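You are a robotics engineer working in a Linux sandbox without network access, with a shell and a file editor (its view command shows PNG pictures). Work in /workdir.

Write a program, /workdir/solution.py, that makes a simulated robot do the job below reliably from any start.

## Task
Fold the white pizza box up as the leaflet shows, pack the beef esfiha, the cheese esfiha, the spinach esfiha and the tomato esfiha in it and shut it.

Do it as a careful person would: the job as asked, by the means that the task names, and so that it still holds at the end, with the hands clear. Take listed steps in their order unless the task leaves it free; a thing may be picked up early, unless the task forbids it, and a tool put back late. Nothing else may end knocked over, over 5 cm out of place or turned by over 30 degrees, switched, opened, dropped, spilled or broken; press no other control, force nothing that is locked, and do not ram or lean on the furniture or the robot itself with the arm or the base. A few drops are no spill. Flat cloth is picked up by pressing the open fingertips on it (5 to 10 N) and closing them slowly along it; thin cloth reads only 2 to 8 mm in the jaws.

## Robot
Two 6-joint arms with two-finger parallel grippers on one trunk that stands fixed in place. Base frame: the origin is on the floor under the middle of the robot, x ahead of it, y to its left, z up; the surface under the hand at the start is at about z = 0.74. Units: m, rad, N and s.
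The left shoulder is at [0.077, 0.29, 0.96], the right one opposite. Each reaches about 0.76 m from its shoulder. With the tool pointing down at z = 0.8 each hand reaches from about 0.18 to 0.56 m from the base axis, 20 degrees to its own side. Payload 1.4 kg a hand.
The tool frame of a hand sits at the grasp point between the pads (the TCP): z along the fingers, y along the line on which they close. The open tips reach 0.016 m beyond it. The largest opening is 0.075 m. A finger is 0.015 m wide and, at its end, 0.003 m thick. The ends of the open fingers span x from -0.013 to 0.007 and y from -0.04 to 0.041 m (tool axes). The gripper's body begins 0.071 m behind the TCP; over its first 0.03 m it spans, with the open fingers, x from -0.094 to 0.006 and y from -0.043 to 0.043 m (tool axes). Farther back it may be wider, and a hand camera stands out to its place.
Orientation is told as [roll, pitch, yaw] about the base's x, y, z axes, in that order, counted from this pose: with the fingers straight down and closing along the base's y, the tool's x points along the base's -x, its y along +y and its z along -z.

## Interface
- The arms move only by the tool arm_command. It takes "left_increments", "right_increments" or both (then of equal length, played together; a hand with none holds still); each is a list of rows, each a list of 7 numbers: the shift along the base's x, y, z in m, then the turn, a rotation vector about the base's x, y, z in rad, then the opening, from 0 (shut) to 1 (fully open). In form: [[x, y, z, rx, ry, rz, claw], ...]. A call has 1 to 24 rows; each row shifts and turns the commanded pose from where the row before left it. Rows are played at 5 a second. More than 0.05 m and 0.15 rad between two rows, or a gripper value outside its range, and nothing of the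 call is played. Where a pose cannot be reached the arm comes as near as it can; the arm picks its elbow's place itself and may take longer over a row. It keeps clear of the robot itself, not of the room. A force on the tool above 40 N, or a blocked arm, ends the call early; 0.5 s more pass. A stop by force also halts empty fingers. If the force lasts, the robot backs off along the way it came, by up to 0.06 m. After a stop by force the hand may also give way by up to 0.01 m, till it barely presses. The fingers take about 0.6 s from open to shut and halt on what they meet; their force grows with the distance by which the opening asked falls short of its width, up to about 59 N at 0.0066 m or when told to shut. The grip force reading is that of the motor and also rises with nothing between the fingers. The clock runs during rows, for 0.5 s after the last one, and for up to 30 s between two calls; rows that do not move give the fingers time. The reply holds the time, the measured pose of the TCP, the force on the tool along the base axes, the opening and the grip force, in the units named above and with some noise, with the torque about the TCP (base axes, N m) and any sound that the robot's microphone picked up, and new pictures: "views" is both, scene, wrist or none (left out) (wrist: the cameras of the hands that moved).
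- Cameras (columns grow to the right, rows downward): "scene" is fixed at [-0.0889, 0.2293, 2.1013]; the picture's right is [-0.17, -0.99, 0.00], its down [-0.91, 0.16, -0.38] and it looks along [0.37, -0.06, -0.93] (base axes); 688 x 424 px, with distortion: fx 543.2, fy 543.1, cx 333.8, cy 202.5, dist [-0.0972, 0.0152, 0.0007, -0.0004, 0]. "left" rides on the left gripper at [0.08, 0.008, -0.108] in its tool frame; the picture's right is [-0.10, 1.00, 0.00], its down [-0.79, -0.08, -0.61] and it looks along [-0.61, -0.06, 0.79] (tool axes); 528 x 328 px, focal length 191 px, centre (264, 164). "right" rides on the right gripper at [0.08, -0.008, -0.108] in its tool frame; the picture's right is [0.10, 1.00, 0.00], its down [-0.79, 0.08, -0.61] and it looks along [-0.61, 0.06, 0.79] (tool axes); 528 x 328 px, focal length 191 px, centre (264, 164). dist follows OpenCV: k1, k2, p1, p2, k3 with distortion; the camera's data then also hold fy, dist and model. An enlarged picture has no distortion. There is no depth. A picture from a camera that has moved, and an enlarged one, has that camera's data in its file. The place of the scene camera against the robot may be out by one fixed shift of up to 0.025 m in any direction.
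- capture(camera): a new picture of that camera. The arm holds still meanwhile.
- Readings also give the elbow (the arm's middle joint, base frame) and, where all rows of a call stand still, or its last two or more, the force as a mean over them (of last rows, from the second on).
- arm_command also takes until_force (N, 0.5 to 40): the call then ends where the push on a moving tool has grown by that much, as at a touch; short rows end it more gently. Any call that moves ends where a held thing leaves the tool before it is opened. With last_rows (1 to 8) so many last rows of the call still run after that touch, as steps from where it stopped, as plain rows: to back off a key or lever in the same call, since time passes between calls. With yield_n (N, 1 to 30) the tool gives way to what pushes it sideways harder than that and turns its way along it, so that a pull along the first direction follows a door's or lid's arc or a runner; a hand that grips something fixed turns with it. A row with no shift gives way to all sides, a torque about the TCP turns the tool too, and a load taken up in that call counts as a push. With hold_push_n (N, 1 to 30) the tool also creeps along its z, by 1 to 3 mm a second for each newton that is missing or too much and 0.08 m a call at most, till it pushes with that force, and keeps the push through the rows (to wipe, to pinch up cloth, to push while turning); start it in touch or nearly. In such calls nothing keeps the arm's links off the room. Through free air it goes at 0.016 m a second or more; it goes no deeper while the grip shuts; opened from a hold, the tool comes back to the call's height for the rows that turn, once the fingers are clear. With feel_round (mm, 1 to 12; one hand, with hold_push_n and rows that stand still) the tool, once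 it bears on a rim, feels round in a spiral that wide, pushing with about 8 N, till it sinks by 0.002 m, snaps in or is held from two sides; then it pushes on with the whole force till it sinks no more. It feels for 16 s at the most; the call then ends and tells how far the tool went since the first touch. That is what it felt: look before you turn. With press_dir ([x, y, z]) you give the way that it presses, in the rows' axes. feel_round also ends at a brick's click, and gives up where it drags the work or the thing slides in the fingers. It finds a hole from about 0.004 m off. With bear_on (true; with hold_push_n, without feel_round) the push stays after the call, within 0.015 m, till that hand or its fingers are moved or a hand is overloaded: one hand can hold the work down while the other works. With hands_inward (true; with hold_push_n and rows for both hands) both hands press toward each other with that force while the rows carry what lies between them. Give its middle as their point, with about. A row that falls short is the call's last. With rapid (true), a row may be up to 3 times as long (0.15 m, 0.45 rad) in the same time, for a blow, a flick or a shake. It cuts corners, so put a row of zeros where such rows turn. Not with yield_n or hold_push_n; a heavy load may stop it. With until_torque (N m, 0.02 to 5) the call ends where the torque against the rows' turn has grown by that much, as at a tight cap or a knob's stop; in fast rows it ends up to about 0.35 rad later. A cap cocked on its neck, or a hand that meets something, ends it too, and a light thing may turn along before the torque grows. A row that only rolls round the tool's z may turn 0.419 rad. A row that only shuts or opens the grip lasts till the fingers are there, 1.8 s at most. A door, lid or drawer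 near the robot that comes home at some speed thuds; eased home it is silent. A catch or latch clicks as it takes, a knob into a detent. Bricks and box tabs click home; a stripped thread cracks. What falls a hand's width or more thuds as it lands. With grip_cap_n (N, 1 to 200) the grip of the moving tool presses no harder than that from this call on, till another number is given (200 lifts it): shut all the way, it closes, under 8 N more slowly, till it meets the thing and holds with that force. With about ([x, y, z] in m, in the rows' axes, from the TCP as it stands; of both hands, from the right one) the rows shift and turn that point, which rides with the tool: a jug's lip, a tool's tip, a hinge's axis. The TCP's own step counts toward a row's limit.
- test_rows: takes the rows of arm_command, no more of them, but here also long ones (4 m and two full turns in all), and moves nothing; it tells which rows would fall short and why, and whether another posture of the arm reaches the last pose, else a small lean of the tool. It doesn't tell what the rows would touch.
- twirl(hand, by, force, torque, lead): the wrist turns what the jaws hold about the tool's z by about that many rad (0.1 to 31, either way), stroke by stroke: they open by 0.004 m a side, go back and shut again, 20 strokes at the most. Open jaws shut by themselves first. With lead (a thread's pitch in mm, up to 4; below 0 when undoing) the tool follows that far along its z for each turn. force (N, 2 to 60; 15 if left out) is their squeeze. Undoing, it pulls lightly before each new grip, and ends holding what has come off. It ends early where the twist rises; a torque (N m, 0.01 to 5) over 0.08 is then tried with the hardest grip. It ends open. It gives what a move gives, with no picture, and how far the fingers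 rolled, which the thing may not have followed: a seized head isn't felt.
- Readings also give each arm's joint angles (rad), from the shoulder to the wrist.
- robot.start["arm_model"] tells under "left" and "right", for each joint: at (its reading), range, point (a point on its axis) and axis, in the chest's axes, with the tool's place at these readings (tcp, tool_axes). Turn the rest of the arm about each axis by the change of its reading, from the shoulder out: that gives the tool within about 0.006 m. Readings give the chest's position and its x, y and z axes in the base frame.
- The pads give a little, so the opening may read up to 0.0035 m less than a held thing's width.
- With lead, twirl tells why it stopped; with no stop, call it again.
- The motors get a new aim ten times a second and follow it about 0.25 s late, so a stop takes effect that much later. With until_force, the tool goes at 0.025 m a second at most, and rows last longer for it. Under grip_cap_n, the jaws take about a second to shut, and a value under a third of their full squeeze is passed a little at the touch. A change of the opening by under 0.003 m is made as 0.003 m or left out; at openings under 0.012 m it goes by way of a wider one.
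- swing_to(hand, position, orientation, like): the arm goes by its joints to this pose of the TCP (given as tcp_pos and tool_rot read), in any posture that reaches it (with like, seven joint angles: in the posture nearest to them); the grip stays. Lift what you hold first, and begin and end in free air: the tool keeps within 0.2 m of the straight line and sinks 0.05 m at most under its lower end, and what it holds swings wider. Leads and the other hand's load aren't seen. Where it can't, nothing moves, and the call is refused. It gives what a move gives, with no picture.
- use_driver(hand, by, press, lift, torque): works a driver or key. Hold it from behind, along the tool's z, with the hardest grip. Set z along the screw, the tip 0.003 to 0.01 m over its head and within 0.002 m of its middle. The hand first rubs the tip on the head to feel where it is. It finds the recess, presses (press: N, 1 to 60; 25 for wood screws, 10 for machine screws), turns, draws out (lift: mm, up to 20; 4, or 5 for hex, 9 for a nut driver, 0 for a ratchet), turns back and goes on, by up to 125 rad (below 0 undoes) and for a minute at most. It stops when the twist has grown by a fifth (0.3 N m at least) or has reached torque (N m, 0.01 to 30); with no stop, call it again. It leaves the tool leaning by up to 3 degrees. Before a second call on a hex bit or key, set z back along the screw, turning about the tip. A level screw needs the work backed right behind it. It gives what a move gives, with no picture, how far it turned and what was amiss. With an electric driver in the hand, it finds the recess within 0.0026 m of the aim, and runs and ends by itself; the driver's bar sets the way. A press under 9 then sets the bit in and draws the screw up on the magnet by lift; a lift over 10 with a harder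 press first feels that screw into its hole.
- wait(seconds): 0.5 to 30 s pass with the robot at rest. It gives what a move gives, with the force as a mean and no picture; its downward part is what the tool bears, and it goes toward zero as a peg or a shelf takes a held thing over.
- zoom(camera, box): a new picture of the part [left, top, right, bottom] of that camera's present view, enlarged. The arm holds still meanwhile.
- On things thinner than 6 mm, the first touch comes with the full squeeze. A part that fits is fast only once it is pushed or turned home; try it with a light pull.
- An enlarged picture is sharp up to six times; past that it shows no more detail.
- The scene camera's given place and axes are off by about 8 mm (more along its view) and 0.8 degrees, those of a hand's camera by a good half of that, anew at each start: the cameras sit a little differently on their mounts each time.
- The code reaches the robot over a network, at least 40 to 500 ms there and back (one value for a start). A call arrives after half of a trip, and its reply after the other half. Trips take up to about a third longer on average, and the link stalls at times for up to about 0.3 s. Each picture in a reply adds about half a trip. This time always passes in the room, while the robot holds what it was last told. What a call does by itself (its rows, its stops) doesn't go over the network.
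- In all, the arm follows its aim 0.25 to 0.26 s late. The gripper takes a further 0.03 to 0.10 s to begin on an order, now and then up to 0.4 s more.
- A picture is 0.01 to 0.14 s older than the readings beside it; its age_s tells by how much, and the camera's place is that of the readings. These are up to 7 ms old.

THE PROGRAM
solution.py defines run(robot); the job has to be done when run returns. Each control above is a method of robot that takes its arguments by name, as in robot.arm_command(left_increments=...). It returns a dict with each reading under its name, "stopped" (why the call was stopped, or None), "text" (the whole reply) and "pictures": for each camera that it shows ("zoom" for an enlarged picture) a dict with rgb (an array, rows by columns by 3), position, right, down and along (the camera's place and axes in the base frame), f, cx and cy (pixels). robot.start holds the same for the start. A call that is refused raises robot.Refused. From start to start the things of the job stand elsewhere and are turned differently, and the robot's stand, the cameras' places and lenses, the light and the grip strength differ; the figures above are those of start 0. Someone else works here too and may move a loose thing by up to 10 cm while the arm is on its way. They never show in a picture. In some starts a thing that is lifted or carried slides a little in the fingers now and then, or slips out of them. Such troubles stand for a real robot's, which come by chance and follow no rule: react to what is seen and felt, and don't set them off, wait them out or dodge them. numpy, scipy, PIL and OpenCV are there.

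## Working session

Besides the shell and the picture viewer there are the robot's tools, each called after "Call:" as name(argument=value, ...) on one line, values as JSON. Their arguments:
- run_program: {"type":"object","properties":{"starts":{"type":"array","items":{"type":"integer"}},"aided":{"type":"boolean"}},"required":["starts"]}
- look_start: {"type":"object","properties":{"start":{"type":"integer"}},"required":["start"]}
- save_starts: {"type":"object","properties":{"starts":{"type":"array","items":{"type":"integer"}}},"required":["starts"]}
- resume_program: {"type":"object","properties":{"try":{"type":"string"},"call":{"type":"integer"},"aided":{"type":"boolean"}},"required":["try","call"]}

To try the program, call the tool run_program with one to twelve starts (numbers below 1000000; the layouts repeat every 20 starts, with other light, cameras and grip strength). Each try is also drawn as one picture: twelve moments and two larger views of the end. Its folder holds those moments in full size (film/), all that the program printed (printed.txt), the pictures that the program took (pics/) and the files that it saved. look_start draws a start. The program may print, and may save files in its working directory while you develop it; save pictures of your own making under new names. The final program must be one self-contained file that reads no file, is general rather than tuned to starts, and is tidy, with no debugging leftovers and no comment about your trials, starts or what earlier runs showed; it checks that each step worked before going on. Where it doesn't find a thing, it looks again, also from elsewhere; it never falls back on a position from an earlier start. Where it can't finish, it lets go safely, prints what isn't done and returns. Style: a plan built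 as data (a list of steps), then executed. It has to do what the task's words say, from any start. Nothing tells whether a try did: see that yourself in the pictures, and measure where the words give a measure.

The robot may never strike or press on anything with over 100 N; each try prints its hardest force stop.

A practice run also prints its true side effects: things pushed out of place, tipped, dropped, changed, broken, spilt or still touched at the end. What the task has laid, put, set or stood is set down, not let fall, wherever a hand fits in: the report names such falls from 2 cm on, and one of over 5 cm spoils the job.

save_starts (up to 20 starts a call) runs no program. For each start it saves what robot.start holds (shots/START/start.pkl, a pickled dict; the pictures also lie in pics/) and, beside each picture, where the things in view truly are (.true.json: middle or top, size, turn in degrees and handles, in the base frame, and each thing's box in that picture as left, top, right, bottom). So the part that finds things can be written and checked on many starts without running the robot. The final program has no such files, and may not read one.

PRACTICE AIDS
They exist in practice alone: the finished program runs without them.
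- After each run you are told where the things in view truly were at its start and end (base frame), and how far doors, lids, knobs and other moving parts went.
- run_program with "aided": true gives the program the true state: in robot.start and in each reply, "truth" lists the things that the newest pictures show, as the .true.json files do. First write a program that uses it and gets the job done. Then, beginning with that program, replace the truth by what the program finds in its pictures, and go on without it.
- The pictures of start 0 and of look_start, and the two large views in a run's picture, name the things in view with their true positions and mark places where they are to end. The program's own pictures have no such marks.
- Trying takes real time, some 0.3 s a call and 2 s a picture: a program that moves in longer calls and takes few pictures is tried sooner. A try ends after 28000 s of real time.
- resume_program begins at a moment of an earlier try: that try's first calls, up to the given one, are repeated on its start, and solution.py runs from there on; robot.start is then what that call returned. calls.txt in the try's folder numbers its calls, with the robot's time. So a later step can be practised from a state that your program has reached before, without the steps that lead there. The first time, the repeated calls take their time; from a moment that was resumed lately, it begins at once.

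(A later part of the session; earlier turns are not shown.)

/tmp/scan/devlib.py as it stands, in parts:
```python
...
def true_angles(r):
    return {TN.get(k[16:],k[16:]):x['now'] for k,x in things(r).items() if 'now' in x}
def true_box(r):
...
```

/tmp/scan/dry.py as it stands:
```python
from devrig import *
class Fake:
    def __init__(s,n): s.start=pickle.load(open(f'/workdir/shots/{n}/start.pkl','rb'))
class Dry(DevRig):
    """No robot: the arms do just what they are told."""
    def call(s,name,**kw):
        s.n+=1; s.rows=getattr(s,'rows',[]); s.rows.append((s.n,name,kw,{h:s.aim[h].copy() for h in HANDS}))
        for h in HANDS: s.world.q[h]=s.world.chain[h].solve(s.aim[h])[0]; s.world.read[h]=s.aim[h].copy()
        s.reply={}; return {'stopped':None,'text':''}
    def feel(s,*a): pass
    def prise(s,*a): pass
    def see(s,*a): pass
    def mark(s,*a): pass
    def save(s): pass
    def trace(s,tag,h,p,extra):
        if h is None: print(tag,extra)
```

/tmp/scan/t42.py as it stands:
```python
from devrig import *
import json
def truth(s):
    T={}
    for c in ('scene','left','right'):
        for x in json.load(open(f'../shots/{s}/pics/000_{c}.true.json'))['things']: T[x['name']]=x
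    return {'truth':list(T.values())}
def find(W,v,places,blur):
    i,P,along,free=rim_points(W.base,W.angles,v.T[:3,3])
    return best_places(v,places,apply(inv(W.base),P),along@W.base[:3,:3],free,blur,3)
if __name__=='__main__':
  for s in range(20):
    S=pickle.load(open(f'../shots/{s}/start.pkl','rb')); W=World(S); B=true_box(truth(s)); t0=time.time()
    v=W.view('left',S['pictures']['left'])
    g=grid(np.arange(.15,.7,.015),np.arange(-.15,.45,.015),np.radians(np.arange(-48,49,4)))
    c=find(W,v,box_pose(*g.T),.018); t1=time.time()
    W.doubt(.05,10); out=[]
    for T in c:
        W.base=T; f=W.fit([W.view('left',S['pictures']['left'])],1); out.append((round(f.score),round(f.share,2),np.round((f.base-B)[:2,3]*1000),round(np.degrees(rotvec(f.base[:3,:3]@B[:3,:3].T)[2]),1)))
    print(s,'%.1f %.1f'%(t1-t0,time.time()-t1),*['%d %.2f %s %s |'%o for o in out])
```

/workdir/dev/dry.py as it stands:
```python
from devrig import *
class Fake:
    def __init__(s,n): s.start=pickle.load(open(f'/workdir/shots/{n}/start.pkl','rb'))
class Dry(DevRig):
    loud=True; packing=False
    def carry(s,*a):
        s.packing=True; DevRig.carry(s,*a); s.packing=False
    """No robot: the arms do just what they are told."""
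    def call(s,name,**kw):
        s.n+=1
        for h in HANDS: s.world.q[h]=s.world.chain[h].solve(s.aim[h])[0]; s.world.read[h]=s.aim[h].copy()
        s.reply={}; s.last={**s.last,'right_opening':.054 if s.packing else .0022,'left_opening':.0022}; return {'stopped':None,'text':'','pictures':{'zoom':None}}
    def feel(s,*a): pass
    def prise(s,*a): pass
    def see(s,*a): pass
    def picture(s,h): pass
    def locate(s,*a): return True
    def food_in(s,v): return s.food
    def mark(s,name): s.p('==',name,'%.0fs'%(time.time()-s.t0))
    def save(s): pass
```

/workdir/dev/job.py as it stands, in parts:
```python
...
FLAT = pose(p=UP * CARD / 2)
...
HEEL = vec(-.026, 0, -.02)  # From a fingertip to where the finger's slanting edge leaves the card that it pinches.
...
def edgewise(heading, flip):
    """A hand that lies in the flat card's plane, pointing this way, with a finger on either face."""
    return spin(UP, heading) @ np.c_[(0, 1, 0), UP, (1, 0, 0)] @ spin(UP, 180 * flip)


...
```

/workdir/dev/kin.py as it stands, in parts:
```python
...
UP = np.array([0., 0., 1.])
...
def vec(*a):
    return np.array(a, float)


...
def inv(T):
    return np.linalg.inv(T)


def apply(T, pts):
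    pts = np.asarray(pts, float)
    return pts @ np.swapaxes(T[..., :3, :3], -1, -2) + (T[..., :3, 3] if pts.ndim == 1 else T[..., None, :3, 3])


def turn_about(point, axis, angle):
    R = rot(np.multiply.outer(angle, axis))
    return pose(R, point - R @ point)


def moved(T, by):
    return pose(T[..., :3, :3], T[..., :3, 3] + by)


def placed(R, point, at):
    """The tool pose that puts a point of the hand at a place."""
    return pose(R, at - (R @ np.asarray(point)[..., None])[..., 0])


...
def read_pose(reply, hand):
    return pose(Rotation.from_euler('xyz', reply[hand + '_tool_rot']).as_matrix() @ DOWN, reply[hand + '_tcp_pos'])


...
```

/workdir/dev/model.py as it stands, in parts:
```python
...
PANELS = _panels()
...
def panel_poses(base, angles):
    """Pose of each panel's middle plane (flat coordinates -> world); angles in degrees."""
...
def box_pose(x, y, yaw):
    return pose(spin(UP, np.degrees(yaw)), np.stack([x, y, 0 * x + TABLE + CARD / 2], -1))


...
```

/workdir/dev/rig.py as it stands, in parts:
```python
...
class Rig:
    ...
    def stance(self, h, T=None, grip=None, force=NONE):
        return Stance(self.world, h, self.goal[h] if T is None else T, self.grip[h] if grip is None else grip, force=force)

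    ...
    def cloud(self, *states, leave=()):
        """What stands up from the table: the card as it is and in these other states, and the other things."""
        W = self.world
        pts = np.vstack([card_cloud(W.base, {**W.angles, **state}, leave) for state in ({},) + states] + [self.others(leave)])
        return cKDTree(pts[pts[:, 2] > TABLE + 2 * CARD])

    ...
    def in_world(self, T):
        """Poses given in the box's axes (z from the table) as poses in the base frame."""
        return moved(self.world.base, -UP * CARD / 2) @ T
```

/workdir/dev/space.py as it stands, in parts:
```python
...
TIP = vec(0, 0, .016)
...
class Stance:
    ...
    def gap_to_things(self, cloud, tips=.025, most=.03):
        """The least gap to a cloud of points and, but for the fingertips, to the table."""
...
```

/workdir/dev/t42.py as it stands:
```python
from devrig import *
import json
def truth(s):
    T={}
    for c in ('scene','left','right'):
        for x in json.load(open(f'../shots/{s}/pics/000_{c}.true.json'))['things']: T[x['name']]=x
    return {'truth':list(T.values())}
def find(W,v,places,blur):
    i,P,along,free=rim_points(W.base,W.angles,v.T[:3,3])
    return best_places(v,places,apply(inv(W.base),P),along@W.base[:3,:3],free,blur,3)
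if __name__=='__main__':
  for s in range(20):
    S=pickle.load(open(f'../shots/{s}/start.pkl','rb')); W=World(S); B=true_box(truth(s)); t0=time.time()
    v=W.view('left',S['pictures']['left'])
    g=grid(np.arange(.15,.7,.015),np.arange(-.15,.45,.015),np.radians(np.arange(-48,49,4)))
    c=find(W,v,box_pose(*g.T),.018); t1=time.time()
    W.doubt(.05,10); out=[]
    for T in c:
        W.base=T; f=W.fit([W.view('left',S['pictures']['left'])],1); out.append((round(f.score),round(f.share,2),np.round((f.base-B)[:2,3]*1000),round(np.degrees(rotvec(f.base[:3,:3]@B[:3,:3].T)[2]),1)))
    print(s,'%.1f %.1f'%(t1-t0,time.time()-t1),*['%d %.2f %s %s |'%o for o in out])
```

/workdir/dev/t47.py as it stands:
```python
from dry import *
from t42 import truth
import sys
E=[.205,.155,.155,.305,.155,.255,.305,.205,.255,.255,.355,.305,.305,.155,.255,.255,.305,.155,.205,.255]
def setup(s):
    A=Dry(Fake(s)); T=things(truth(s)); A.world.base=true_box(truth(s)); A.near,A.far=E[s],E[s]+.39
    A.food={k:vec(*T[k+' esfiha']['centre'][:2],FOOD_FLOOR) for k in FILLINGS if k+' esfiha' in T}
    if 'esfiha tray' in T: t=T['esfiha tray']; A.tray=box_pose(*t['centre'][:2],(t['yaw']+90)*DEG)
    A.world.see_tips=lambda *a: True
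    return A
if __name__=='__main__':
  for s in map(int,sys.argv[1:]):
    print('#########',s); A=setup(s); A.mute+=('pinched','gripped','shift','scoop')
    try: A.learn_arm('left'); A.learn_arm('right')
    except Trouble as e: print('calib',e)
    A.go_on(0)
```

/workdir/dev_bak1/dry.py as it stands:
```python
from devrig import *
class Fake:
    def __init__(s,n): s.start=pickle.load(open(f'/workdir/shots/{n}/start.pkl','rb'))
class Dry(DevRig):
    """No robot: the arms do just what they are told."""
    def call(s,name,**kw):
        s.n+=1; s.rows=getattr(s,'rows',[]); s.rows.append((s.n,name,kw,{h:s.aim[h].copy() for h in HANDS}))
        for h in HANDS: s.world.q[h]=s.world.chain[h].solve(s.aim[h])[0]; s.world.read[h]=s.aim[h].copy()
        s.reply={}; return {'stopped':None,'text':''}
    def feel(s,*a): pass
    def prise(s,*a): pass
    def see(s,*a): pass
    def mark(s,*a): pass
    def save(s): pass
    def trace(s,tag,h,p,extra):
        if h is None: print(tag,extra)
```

```bash
cd /workdir/dev; cat > t74.py <<'E'
import sys
from devrig import *
d,a,b,h=sys.argv[1],int(sys.argv[2]),int(sys.argv[3]),sys.argv[4]; names=sys.argv[5:]
B=None
for n,name,kw,r,before,pics,aim in pickle.load(open(f'/workdir/runs/{d}/log.pkl','rb')):
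    B=true_box(r) if true_box(r) is not None else B
    if a<=n<=b and 'left_tcp_pos' in r:
        T=true_angles(r)
        print(n,name[:4],np.round(apply(inv(B)@read_pose(r,h),TIP)*1000),'open',round(r[h+'_opening']*1000),'F',np.round(r[h+'_force']),{k:round(T[k]) for k in names if k in T},(r['stopped'] or '')[:20])
E
python3 t74.py 079_start42 183 206 left sideF bearF fearF; grep -vE ' (prise|felt|in|locate|see|place) ' ../runs/079_start42/trace.txt | sed -n 36,50p | cut -c1-150
```

```text
183 wait [ 76. -45.  31.] open 2 F [ 1. -2. -0.] {'sideF': 87, 'bearF': -13, 'fearF': 158} 
184 arm_ [ 49. -89.  31.] open 2 F [ 6. -4.  2.] {'sideF': 87, 'bearF': -13, 'fearF': 89} 
185 arm_ [ 48. -88.  31.] open 25 F [ 1. -0. -0.] {'sideF': 87, 'bearF': -13, 'fearF': 88} 
186 arm_ [ 50. -86.  79.] open 25 F [-1.  0. -2.] {'sideF': 87, 'bearF': -13, 'fearF': 88} 
187 arm_ [ 49. -87.  79.] open 25 F [-0. -0. -1.] {'sideF': 87, 'bearF': -13, 'fearF': 88} 
188 arm_ [ 49. -87.  80.] open 25 F [ 0. -0. -1.] {'sideF': 87, 'bearF': -13, 'fearF': 88} 
189 arm_ [ 49. -87.  80.] open 25 F [ 1. -2. -2.] {'sideF': 87, 'bearF': -13, 'fearF': 88} 
190 arm_ [-29.  68. 182.] open 75 F [ 2.  0. -0.] {'sideF': 87, 'bearF': -13, 'fearF': 88} 
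191 wait [-29.  68. 182.] open 75 F [ 2. -0.  0.] {'sideF': 87, 'bearF': -13, 'fearF': 88} 
193 arm_ [-29.  68. 182.] open 75 F [ 1. -1.  0.] {'sideF': 87, 'bearF': -13, 'fearF': 88} 
194 arm_ [-29.  68. 182.] open 75 F [1. 0. 0.] {'sideF': 87, 'bearF': -13, 'fearF': 88} 
195 arm_ [ 85. 149.  73.] open 55 F [-1. -1.  1.] {'sideF': 87, 'bearF': -13, 'fearF': 88} 
196 wait [ 85. 149.  73.] open 55 F [-0.  0.  2.] {'sideF': 87, 'bearF': -13, 'fearF': 88} 
198 arm_ [ 85. 149.  73.] open 55 F [-1. -1.  1.] {'sideF': 87, 'bearF': -13, 'fearF': 88} 
199 arm_ [ 85. 149.  73.] open 55 F [-0. -0.  0.] {'bearF': -13, 'fearF': 88} 
200 arm_ [ 85. 149.  72.] open 55 F [-0. -0.  0.] {'bearF': -13, 'fearF': 88} 
201 arm_ [ 85. 149.  72.] open 55 F [-1.  0.  2.] {'bearF': -13, 'fearF': 88} 
202 arm_ [ 85. 149.  72.] open 55 F [-1. -0.  1.] {'bearF': -13, 'fearF': 88} 
203 wait [ 85. 149.  72.] open 55 F [-0. -1.  1.] {'bearF': -13, 'fearF': 88} 
205 arm_ [ 77. 127.  28.] open 0 F [0. 2. 1.] {'sideF': 70, 'bearF': -6, 'fearF': 88} 
206 arm_ [ 75. 126.  28.] open 25 F [0. 0. 0.] {'sideF': 70, 'bearF': -6, 'fearF': 88} 
267 plan (0.12, 'left', 'sideN', array([  1.,   0., -20.])) 
274 pinched l [-91.7   0.4  25. ] F [-1. -0. -1.] 2.6 sideN=88 bearN=-13 [ 9.9  1.1 -0.4]
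MOVED 275 white pizza [ -5. -48.   0.]
280 box [373. 125.   0.] [12.9  0.3 -0.4] sideF=70(+17)
280 plan ('left', [1.09, 30.0], array([  1.,   0., -10., 151.]), array([  -5.7, -123.4])) 
292 pinched l [108.  135.5  30. ] F [ 3. -3.  5.] 1.9 bearF=-18 sideF=87 [12.8 -0.5 -0.2]
295 twisted l [72.1 53.8 31.5] F [-2.  1.  6.]  bearF=151 [12.7 -0.8 -0.1]
303 box [374. 125.  -0.] [13.4  0.  -0.2] bearF=90(+0) sideF=87(+0)
303 plan ('left', [1.2, 1.39], array([  0., -12.,   5., 151.]), array([  58.5, -170.1])) 
316 pinched l [ -97.1 -128.3   26.2] F [-0.  1.  1.] 1.9 fearN=-8 [12.7 -0.2 -0. ]
319 twisted l [-76.1 -61.1  29.2] F [ 2. -1. -1.]  fearN=150 sideN=85 back=-1 [13.4 -0.  -0.2]
327 box [373. 125.  -0.] [13.  -0.5 -0.4] fearN=90(-4)
327 plan ('left', [0.19, 30.0], array([  1.,   0.,   5., 164.]), array([   0. , -124.9])) 
339 pinched l [-99.5 127.8  27. ] F [ 0. -0.  1.] 2.2 bearN=-10 [11.4  0.7 -0.4]
342 twisted l [-81.5  56.2  29.3] F [ 2. -4. -4.]  bearN=163 sideN=84 bearF=90 [11.4  0.4 -0.2]
```

```bash
cd /workdir/dev; cat > t75.py <<'E'
from t47 import *
A=setup(0); W=A.world; W.base=box_pose(.37,.13,0); W.angles.update(sideF=87,sideN=87,fearF=-13,fearN=-13,bearF=-13,bearN=-13)
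for name in('bearF','fearF'):
  parent,hinge,axis,_=PANELS[name]; s,end=np.sign(hinge[:2]); tip=(s*.118,end*.128); out=np.cross(UP,axis); C=panel_poses(FLAT,W.angles)[parent]
  for flip in(0,1):
    for first in(-10,5,20,35):
      row=[]
      for lean in(-24,-12,0,12,24):
        R=edgewise(90+s*90+lean,flip); P=placed(R,TIP,vec(*tip,0)+max(-R@HEEL@out-.016,0)*out)
        T,T0=(C@turn_about(hinge,axis,np.radians(a+W.angles[name]))@P for a in(first,0))
        swing=apply(T0,TIP)-apply(T,TIP); over=moved(T,swing/2); grip=.034+np.linalg.norm(swing)
        row.append(round(1000*float(A.stance('left',A.in_world(over),grip).gap_to_things(A.cloud(leave=[name]),.045))))
      print(name,flip,first,row)
E
python3 t75.py; cat ../runs/07[369]_*/trace.txt | grep -A1 -E '^== fold in the .* ear' | grep -oE 'array\(\[ *[01]\., *-?[0-9]+\., *-?[0-9]+\.,' | tr -d ' ' | sort | uniq -c | sort -rn | tr '\n' ' ' | sed 's/array(\[//g; s/  */ /g'
```

```text
bearF 0 -10 [21, 25, 17, 2, -10]
bearF 0 5 [21, 25, 30, 27, 23]
bearF 0 20 [20, 25, 30, 30, 30]
bearF 0 35 [19, 23, 30, 30, 30]
bearF 1 -10 [4, 15, 18, 23, 19]
bearF 1 5 [9, 15, 18, 23, 25]
bearF 1 20 [9, 15, 18, 22, 24]
bearF 1 35 [3, 14, 17, 22, 23]
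fearF 0 -10 [3, 22, 18, 15, 4]
fearF 0 5 [-2, 23, 18, 15, 11]
fearF 0 20 [18, 22, 18, 15, 11]
fearF 0 35 [23, 22, 17, 14, 3]
fearF 1 -10 [4, 2, 5, 25, 21]
fearF 1 5 [14, 5, 16, 25, 21]
fearF 1 20 [7, 9, 30, 25, 20]
fearF 1 35 [20, 30, 30, 23, 19]
 47 1.,0.,-10., 25 0.,-12.,-10., 15 1.,0.,5., 15 0.,0.,20., 14 0.,-12.,5., 6 0.,12.,20., 5 1.,12.,-10., 4 1.,24.,35., 3 0.,12.,5., 3 0.,0.,-10., 2 1.,24.,-10., 2 1.,0.,20., 2 1.,-12.,5., 2 0.,0.,35., 2 0.,-12.,20., 1 1.,24.,20., 1 1.,12.,35., 1 1.,12.,20., 1 1.,0.,35., 1 1.,-12.,20., 1 1.,-12.,-10., 1 0.,0.,5., 
```

```bash
cd /workdir/runs; awk '/== roll/,/== fold/' 079_start50/trace.txt | grep -vE ' (prise|felt|in|locate|see|place|rise) ' | cut -c1-175 | head -60; awk '/== roll/,/== fold/' 079_start44/trace.txt | grep -E 'down|HEARD' | cut -c1-150
```

```text
== roll the front wall over the ears 1.3 @289 596s
289 plan (1.3188755306912106, array([20.,  0.,  5., 15., 20.]), array([-19.8,  40.5])) 
322 box [461. 209. -14.] [16.4 -6.5 -1.2] 
326 box [458. 207. -14.] [13.5 -8.8 -1.3] 
== roll the front wall over the ears 1.4 @326 648s
326 plan (1.5738488399619164, array([20.,  0.,  5., 15., 20.]), array([-19.8,  40.5])) 
360 roll r [   7.  -193.7   41.9] F [-1. -3.  2.] (array([2., 0.]), 0.0517, 0.1)  [12.5 -8.6 -2.5]
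361 roll r [   6.  -149.    75.2] F [-1. -3. -0.] (array([8., 5.]), 0.0517, 0.1)  [12.5 -8.6 -2.5]
362 roll r [   2.4 -104.2   82.6] F [-1. -5.  0.] (array([11.,  4.]), 0.0517, 0.1)  [12.5 -8.6 -2.5]
363 roll r [ -2.  -89.   77.4] F [-2. -6.  1.] (array([13.,  2.]), 0.0517, 0.0)  [12.5 -8.6 -2.5]
364 roll r [ -2.4 -87.4  64.9] F [-1. -2.  1.] (array([ 6., -3.]), 0.0548, 0.2)  [12.5 -8.6 -2.5]
365 roll r [ -2.3 -87.9  48.8] F [-1. -7.  1.] (array([-0., -8.]), 0.0548, 0.2)  [12.5 -8.6 -2.5]
366 roll r [ -1.6 -91.   34.3] F [2. 4. 0.] (array([ -6., -10.]), 0.0548, 0.0)  [12.5 -8.6 -2.5]
367 roll r [ -1.9 -98.5  22.9] F [-0. -3.  1.] (array([-13., -13.]), 0.0517, 0.1)  [12.5 -8.6 -2.5]
368 roll r [  -0.6 -100.5   19.2] F [-2. -6.  2.] (array([-18., -13.]), 0.0438, 0.1)  [12.5 -8.6 -2.5]
369 roll r [  1.8 -97.4  16.3] F [-0. -4.  2.] (array([-17.,  -8.]), 0.0356, 0.0)  [12.5 -8.6 -2.5]
370 roll r [  4.  -98.7  17.2] F [-1. -7.  9.] (array([-17.,   2.]), 0.0264, 0.1) sideN=87 [12.5 -8.6 -2.5]
371 roll r [  6.1 -96.   17.1] F [1. 1. 9.] (array([-9.,  6.]), 0.018, 0.1) sideN=89 [12.5 -8.6 -2.5]
372 roll r [  7.  -93.7  16.4] F [1. 2. 8.] (array([-0.,  7.]), 0.0099, 0.0)  [12.5 -8.6 -2.5]
373 down r [  7.7 -90.7  16.3] F [-1. -3.  6.] (0, 0.4, 56.7)  [12.5 -8.6 -2.5]
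374 down r [  7.2 -88.8  16.6] F [ 3.  2. 17.] (32, 0.4, 56.8)  [12.5 -8.6 -2.5]
375 down r [  6.7 -89.5  15.8] F [ 6.  1. 25.] (24, 0.4, 57.3) sideN=90 [12.5 -8.6 -2.5]
376 down r [  6.7 -89.6  15.7] F [ 6.  1. 26.] (17, 0.4, 57.1)  [12.5 -8.6 -2.5]
377 down r [  6.7 -89.6  15.5] F [ 7.  1. 26.] (13, 0.4, 56.8)  [12.5 -8.2 -2.4]
378 down r [  6.5 -89.5  15.5] F [ 5.  1. 26.] (10, 0.4, 57.5)  [12.5 -8.2 -2.4]
381 down r [  7.  -91.5  15.7] F [-1. -4.  6.] (8, 0.4, 55.4) sideN=87 [12.7 -8.2 -2.4]
382 down r [  6.6 -90.2  15.5] F [ 2. -4. 16.] (32, 0.4, 55.4) fearN=89 [12.7 -8.2 -2.4]
383 down r [  6.5 -90.9  15.1] F [ 6. -0. 26.] (24, 0.4, 55.8) sideN=89 [12.7 -8.2 -2.4]
384 down r [  6.5 -90.9  15. ] F [ 6.  1. 26.] (17, 0.4, 55.8)  [12.9 -8.2 -2.5]
385 down r [  6.4 -90.9  15. ] F [ 6. -0. 27.] (13, 0.4, 55.8)  [13.1 -8.2 -2.4]
386 down r [  6.3 -90.8  14.9] F [ 5.  0. 27.] (10, 0.4, 54.8)  [13.1 -8.2 -2.4]
389 down r [  7.2 -89.3  15.5] F [-1. -4.  6.] (14, 0.4, 54.5) fearN=91 sideN=86 [13.3 -8.2 -2.4]
390 down r [  6.9 -88.2  16.2] F [ 3. -1. 17.] (32, 0.4, 54.6)  [13.3 -8.2 -2.4]
391 down r [  6.5 -89.2  14.7] F [ 6. -0. 26.] (24, 0.4, 54.1) sideN=88 [13.3 -8.2 -2.4]
392 down r [  6.4 -89.2  14.7] F [ 7.  1. 26.] (17, 0.4, 55.0)  [13.3 -8.2 -2.4]
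393 down r [  6.4 -89.3  14.7] F [ 6. -0. 27.] (13, 0.4, 55.2)  [13.3 -8.2 -2.4]
394 down r [  6.3 -89.3  14.6] F [ 5.  0. 26.] (10, 0.4, 54.7)  [13.3 -8.2 -2.4]
397 down r [  6.7 -89.8  15.6] F [-1. -6.  6.] (14, 0.4, 55.5) sideN=87 [13.3 -8.2 -2.4]
398 down r [  6.9 -88.7  16.2] F [ 4.  2. 17.] (32, 0.4, 55.8)  [13.3 -8.2 -2.4]
399 down r [  5.9 -89.2  14.1] F [ 6.  1. 26.] (24, 0.4, 56.1) sideN=89 [13.3 -8.2 -2.4]
400 down r [  5.9 -89.2  14. ] F [ 6.  0. 27.] (17, 0.4, 55.3)  [13.3 -8.2 -2.4]
401 down r [  5.8 -89.2  14. ] F [ 7.  1. 27.] (13, 0.4, 56.1)  [13.5 -8.2 -2.4]
402 down r [  5.8 -89.2  14. ] F [ 6. -0. 27.] (10, 0.4, 55.9)  [13.5 -8.2 -2.4]
412 box [463. 212. -13.] [16.4 -5.2 -1.3] 
416 box [464. 211. -14.] [17.9 -6.3 -2. ] 
== roll the front wall over the ears 1.6 @416 762s
416 plan (1.944856323853446, array([20.,  0.,  5., 15., 20.]), array([ 5.1, 37.3])) 
450 roll r [   5.9 -194.9   42.2] F [-1. -3.  2.] (array([1., 1.]), 0.0524, 0.1)  [17.1 -7.3 -1.5]
451 roll r [   5.2 -149.8   75.6] F [-1. -3.  0.] (array([7., 5.]), 0.0524, 0.0)  [17.1 -7.3 -1.5]
452 roll r [   1.1 -105.2   83.7] F [-2. -4.  0.] (array([10.,  5.]), 0.0524, 0.1)  [17.1 -7.3 -1.5]
453 roll r [ -3.4 -89.   78.5] F [-1. -5.  1.] (array([13.,  3.]), 0.0524, 0.0)  [17.1 -7.3 -1.5]
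454 roll r [ -3.1 -86.9  65. ] F [-1. -6.  1.] (array([ 7., -3.]), 0.0524, 0.0)  [17.1 -7.3 -1.5]
455 roll r [ -3.8 -87.5  50.5] F [-1. -4.  0.] (array([-0., -6.]), 0.0563, 0.0)  [17.1 -7.3 -1.5]
456 roll r [ -2.8 -92.4  33.9] F [-2. -5.  1.] (array([ -8., -10.]), 0.0563, 0.0)  [17.1 -7.3 -1.5]
457 roll r [ -2.4 -99.8  23.4] F [-1. -6.  1.] (array([-15., -13.]), 0.0524, 0.1)  [17.1 -7.3 -1.5]
458 roll r [  -0.8 -101.2   18.9] F [-2. -8.  1.] (array([-18., -13.]), 0.0444, 0.0)  [17.1 -7.3 -1.5]
458 BACK OFF the wall does not roll over
467 box [465. 214. -13.] [17.6 -5.7 -1. ] 
471 box [465. 217. -12.] [17.2 -2.8 -0.7] 
== roll the front wall over the ears 6.7 @471 825s
HEARD 319 heard: click, click
321 down r [  6.7 -92.2  10.8] F [-3. -2.  4.] (0, 8.5, 51.4)  [2.  8.6 0.9]
322 down r [  7.5 -91.8  11.8] F [-4. -3. 14.] (32, 8.8, 32.0)  [2.  8.6 0.9]
323 down r [  7.3 -92.1  12.3] F [-1. -1. 25.] (24, 9.0, 26.2)  [2.  8.6 0.9]
324 down r [  8.7 -91.2   9. ] F [-0. -0. 19.] (17, 9.1, 16.4) inner=97 top=83 [2.  8.6 0.9]
325 down r [  8.7 -91.1   8.8] F [ 0.  0. 18.] (13, 9.0, 16.1)  [2.  8.6 0.9]
326 down r [  8.2 -90.9   6.9] F [-2. -2. 17.] (10, 9.2, 10.7)  [2.  8.6 0.9]
329 down r [  7.2 -92.8   8.5] F [-3. -3.  0.] (8, 8.5, 50.8) inner=96 top=84 [2.  8.6 0.9]
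330 down r [  7.5 -92.    9.6] F [-1. -2. 10.] (32, 8.8, 31.7)  [2.  8.6 0.9]
331 down r [  8.  -91.7  10.4] F [ 1.  1. 21.] (24, 9.0, 26.3)  [2.  8.6 0.9]
332 down r [  8.5 -91.5   9. ] F [ 1. -0. 18.] (17, 9.1, 16.1)  [2.  8.6 0.9]
333 down r [  8.5 -91.5   8.8] F [ 1. -0. 17.] (13, 9.0, 15.9)  [2.  8.6 0.9]
334 down r [  8.2 -91.5   7.2] F [-1. -1. 16.] (10, 9.1, 10.3)  [2.  8.6 0.9]
337 down r [  5.2 -95.2   6.9] F [-6. -8.  0.] (14, 8.5, 51.0) front=90 inner=95 top=86 [ 1.4 11.6  1.6]
338 down r [  6.4 -95.    8.5] F [-3. -3. 10.] (32, 8.8, 31.6)  [ 1.4 11.6  1.6]
339 down r [  6.7 -94.4   9.3] F [ 1.  1. 21.] (24, 9.0, 25.6)  [ 1.4 11.6  1.6]
340 down r [  6.6 -93.8   7.9] F [ 1.  1. 18.] (17, 9.0, 15.7)  [ 1.4 11.6  1.6]
341 down r [  6.7 -93.8   7.9] F [ 0.  1. 18.] (13, 9.0, 15.8)  [ 1.4 11.6  1.6]
342 down r [  6.9 -94.1   7. ] F [-2. -1. 16.] (10, 9.2, 11.0)  [ 1.4 11.6  1.6]
345 down r [  6.1 -95.1   8. ] F [ 2.  1. -0.] (14, 8.5, 51.0)  [ 1.4 11.8  1.8]
346 down r [  6.7 -94.6   8.7] F [ 1. -0. 11.] (32, 8.8, 32.3)  [ 1.4 11.8  1.8]
347 down r [  7.8 -94.4   9.7] F [-1. -1. 21.] (24, 9.0, 26.3)  [ 1.4 11.8  1.8]
348 down r [  7.7 -94.2   8.1] F [-1.  0. 18.] (17, 9.1, 16.2)  [ 1.4 11.8  1.8]
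349 down r [  7.6 -94.2   8. ] F [ 0. -1. 19.] (13, 9.0, 16.5)  [ 1.4 11.8  1.8]
350 down r [  7.6 -94.    7. ] F [-2. -1. 17.] (10, 9.2, 11.0) inner=94 top=87 [ 1.4 11.8  1.8]
```

```bash
cd /workdir/dev; ls; wc -l kin.py model.py vis.py world.py space.py find.py rig.py eyes.py job.py steps.py main.py devlib.py devrig.py; cat b.sh
```

```text
b.sh
ba.py
ba2.py
brief.txt
build.sh
devlib.py
devrig.py
dry.py
e1.py
e10.py
e11.py
e12.py
e13.py
e14.py
e15.py
e16.py
e17.py
e18.py
e19.py
e2.py
e20.py
e21.py
e22.py
e23.py
e24.py
e25.py
e3.py
e4.py
e5.py
e6.py
e7.py
e8.py
e9.py
ed.py
eyes.py
find.py
job.py
job_rock.py
job_twistwing.py
kin.py
lg.py
main.py
model.py
mont.py
mot.py
p1.py
p2.py
p3.py
p4.py
p5.py
replay.py
rig.py
scan.py
space.py
steps.py
t1.py
t10.py
t11.py
t12.py
t13.py
t14.py
t15.py
t16.py
t17.py
t18.py
t19.py
t2.py
t20.py
t21.py
t22.py
t23.py
t24.py
t25.py
t26.py
t27.py
t28.py
t29.py
t3.py
t30.py
t31.py
t32.py
t33.py
t34.py
t35.py
t36.py
t37.py
t38.py
t39.py
t4.py
t40.py
t41.py
t42.py
t43.py
t44.py
t45.py
t46.py
t47.py
t48.py
t49.py
t5.py
t50.py
t51.py
t52.py
t53.py
t54.py
t55.py
t56.py
t57.py
t58.py
t59.py
t6.py
t60.py
t61.py
t62.py
t63.py
t64.py
t65.py
t66.py
t67.py
t68.py
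t69.py
t7.py
t70.py
t71.py
t72.py
t73.py
t74.py
t75.py
t8.py
t9.py
trace.txt
vis.py
world.py
   136 kin.py
    54 model.py
   269 vis.py
   168 world.py
   109 space.py
    81 find.py
   181 rig.py
   140 eyes.py
   578 job.py
   119 steps.py
    13 main.py
    33 devlib.py
    86 devrig.py
  1967 total
#!/bin/bash
cd /workdir/dev
cat kin.py model.py vis.py world.py space.py find.py rig.py eyes.py job.py steps.py devlib.py devrig.py "$@" | grep -vE '^from (devrig|kin|vis|model|job|devlib|world|rig|food|seq|space|find|eyes|steps) import' > ../solution.py
python3 -m py_compile ../solution.py
```

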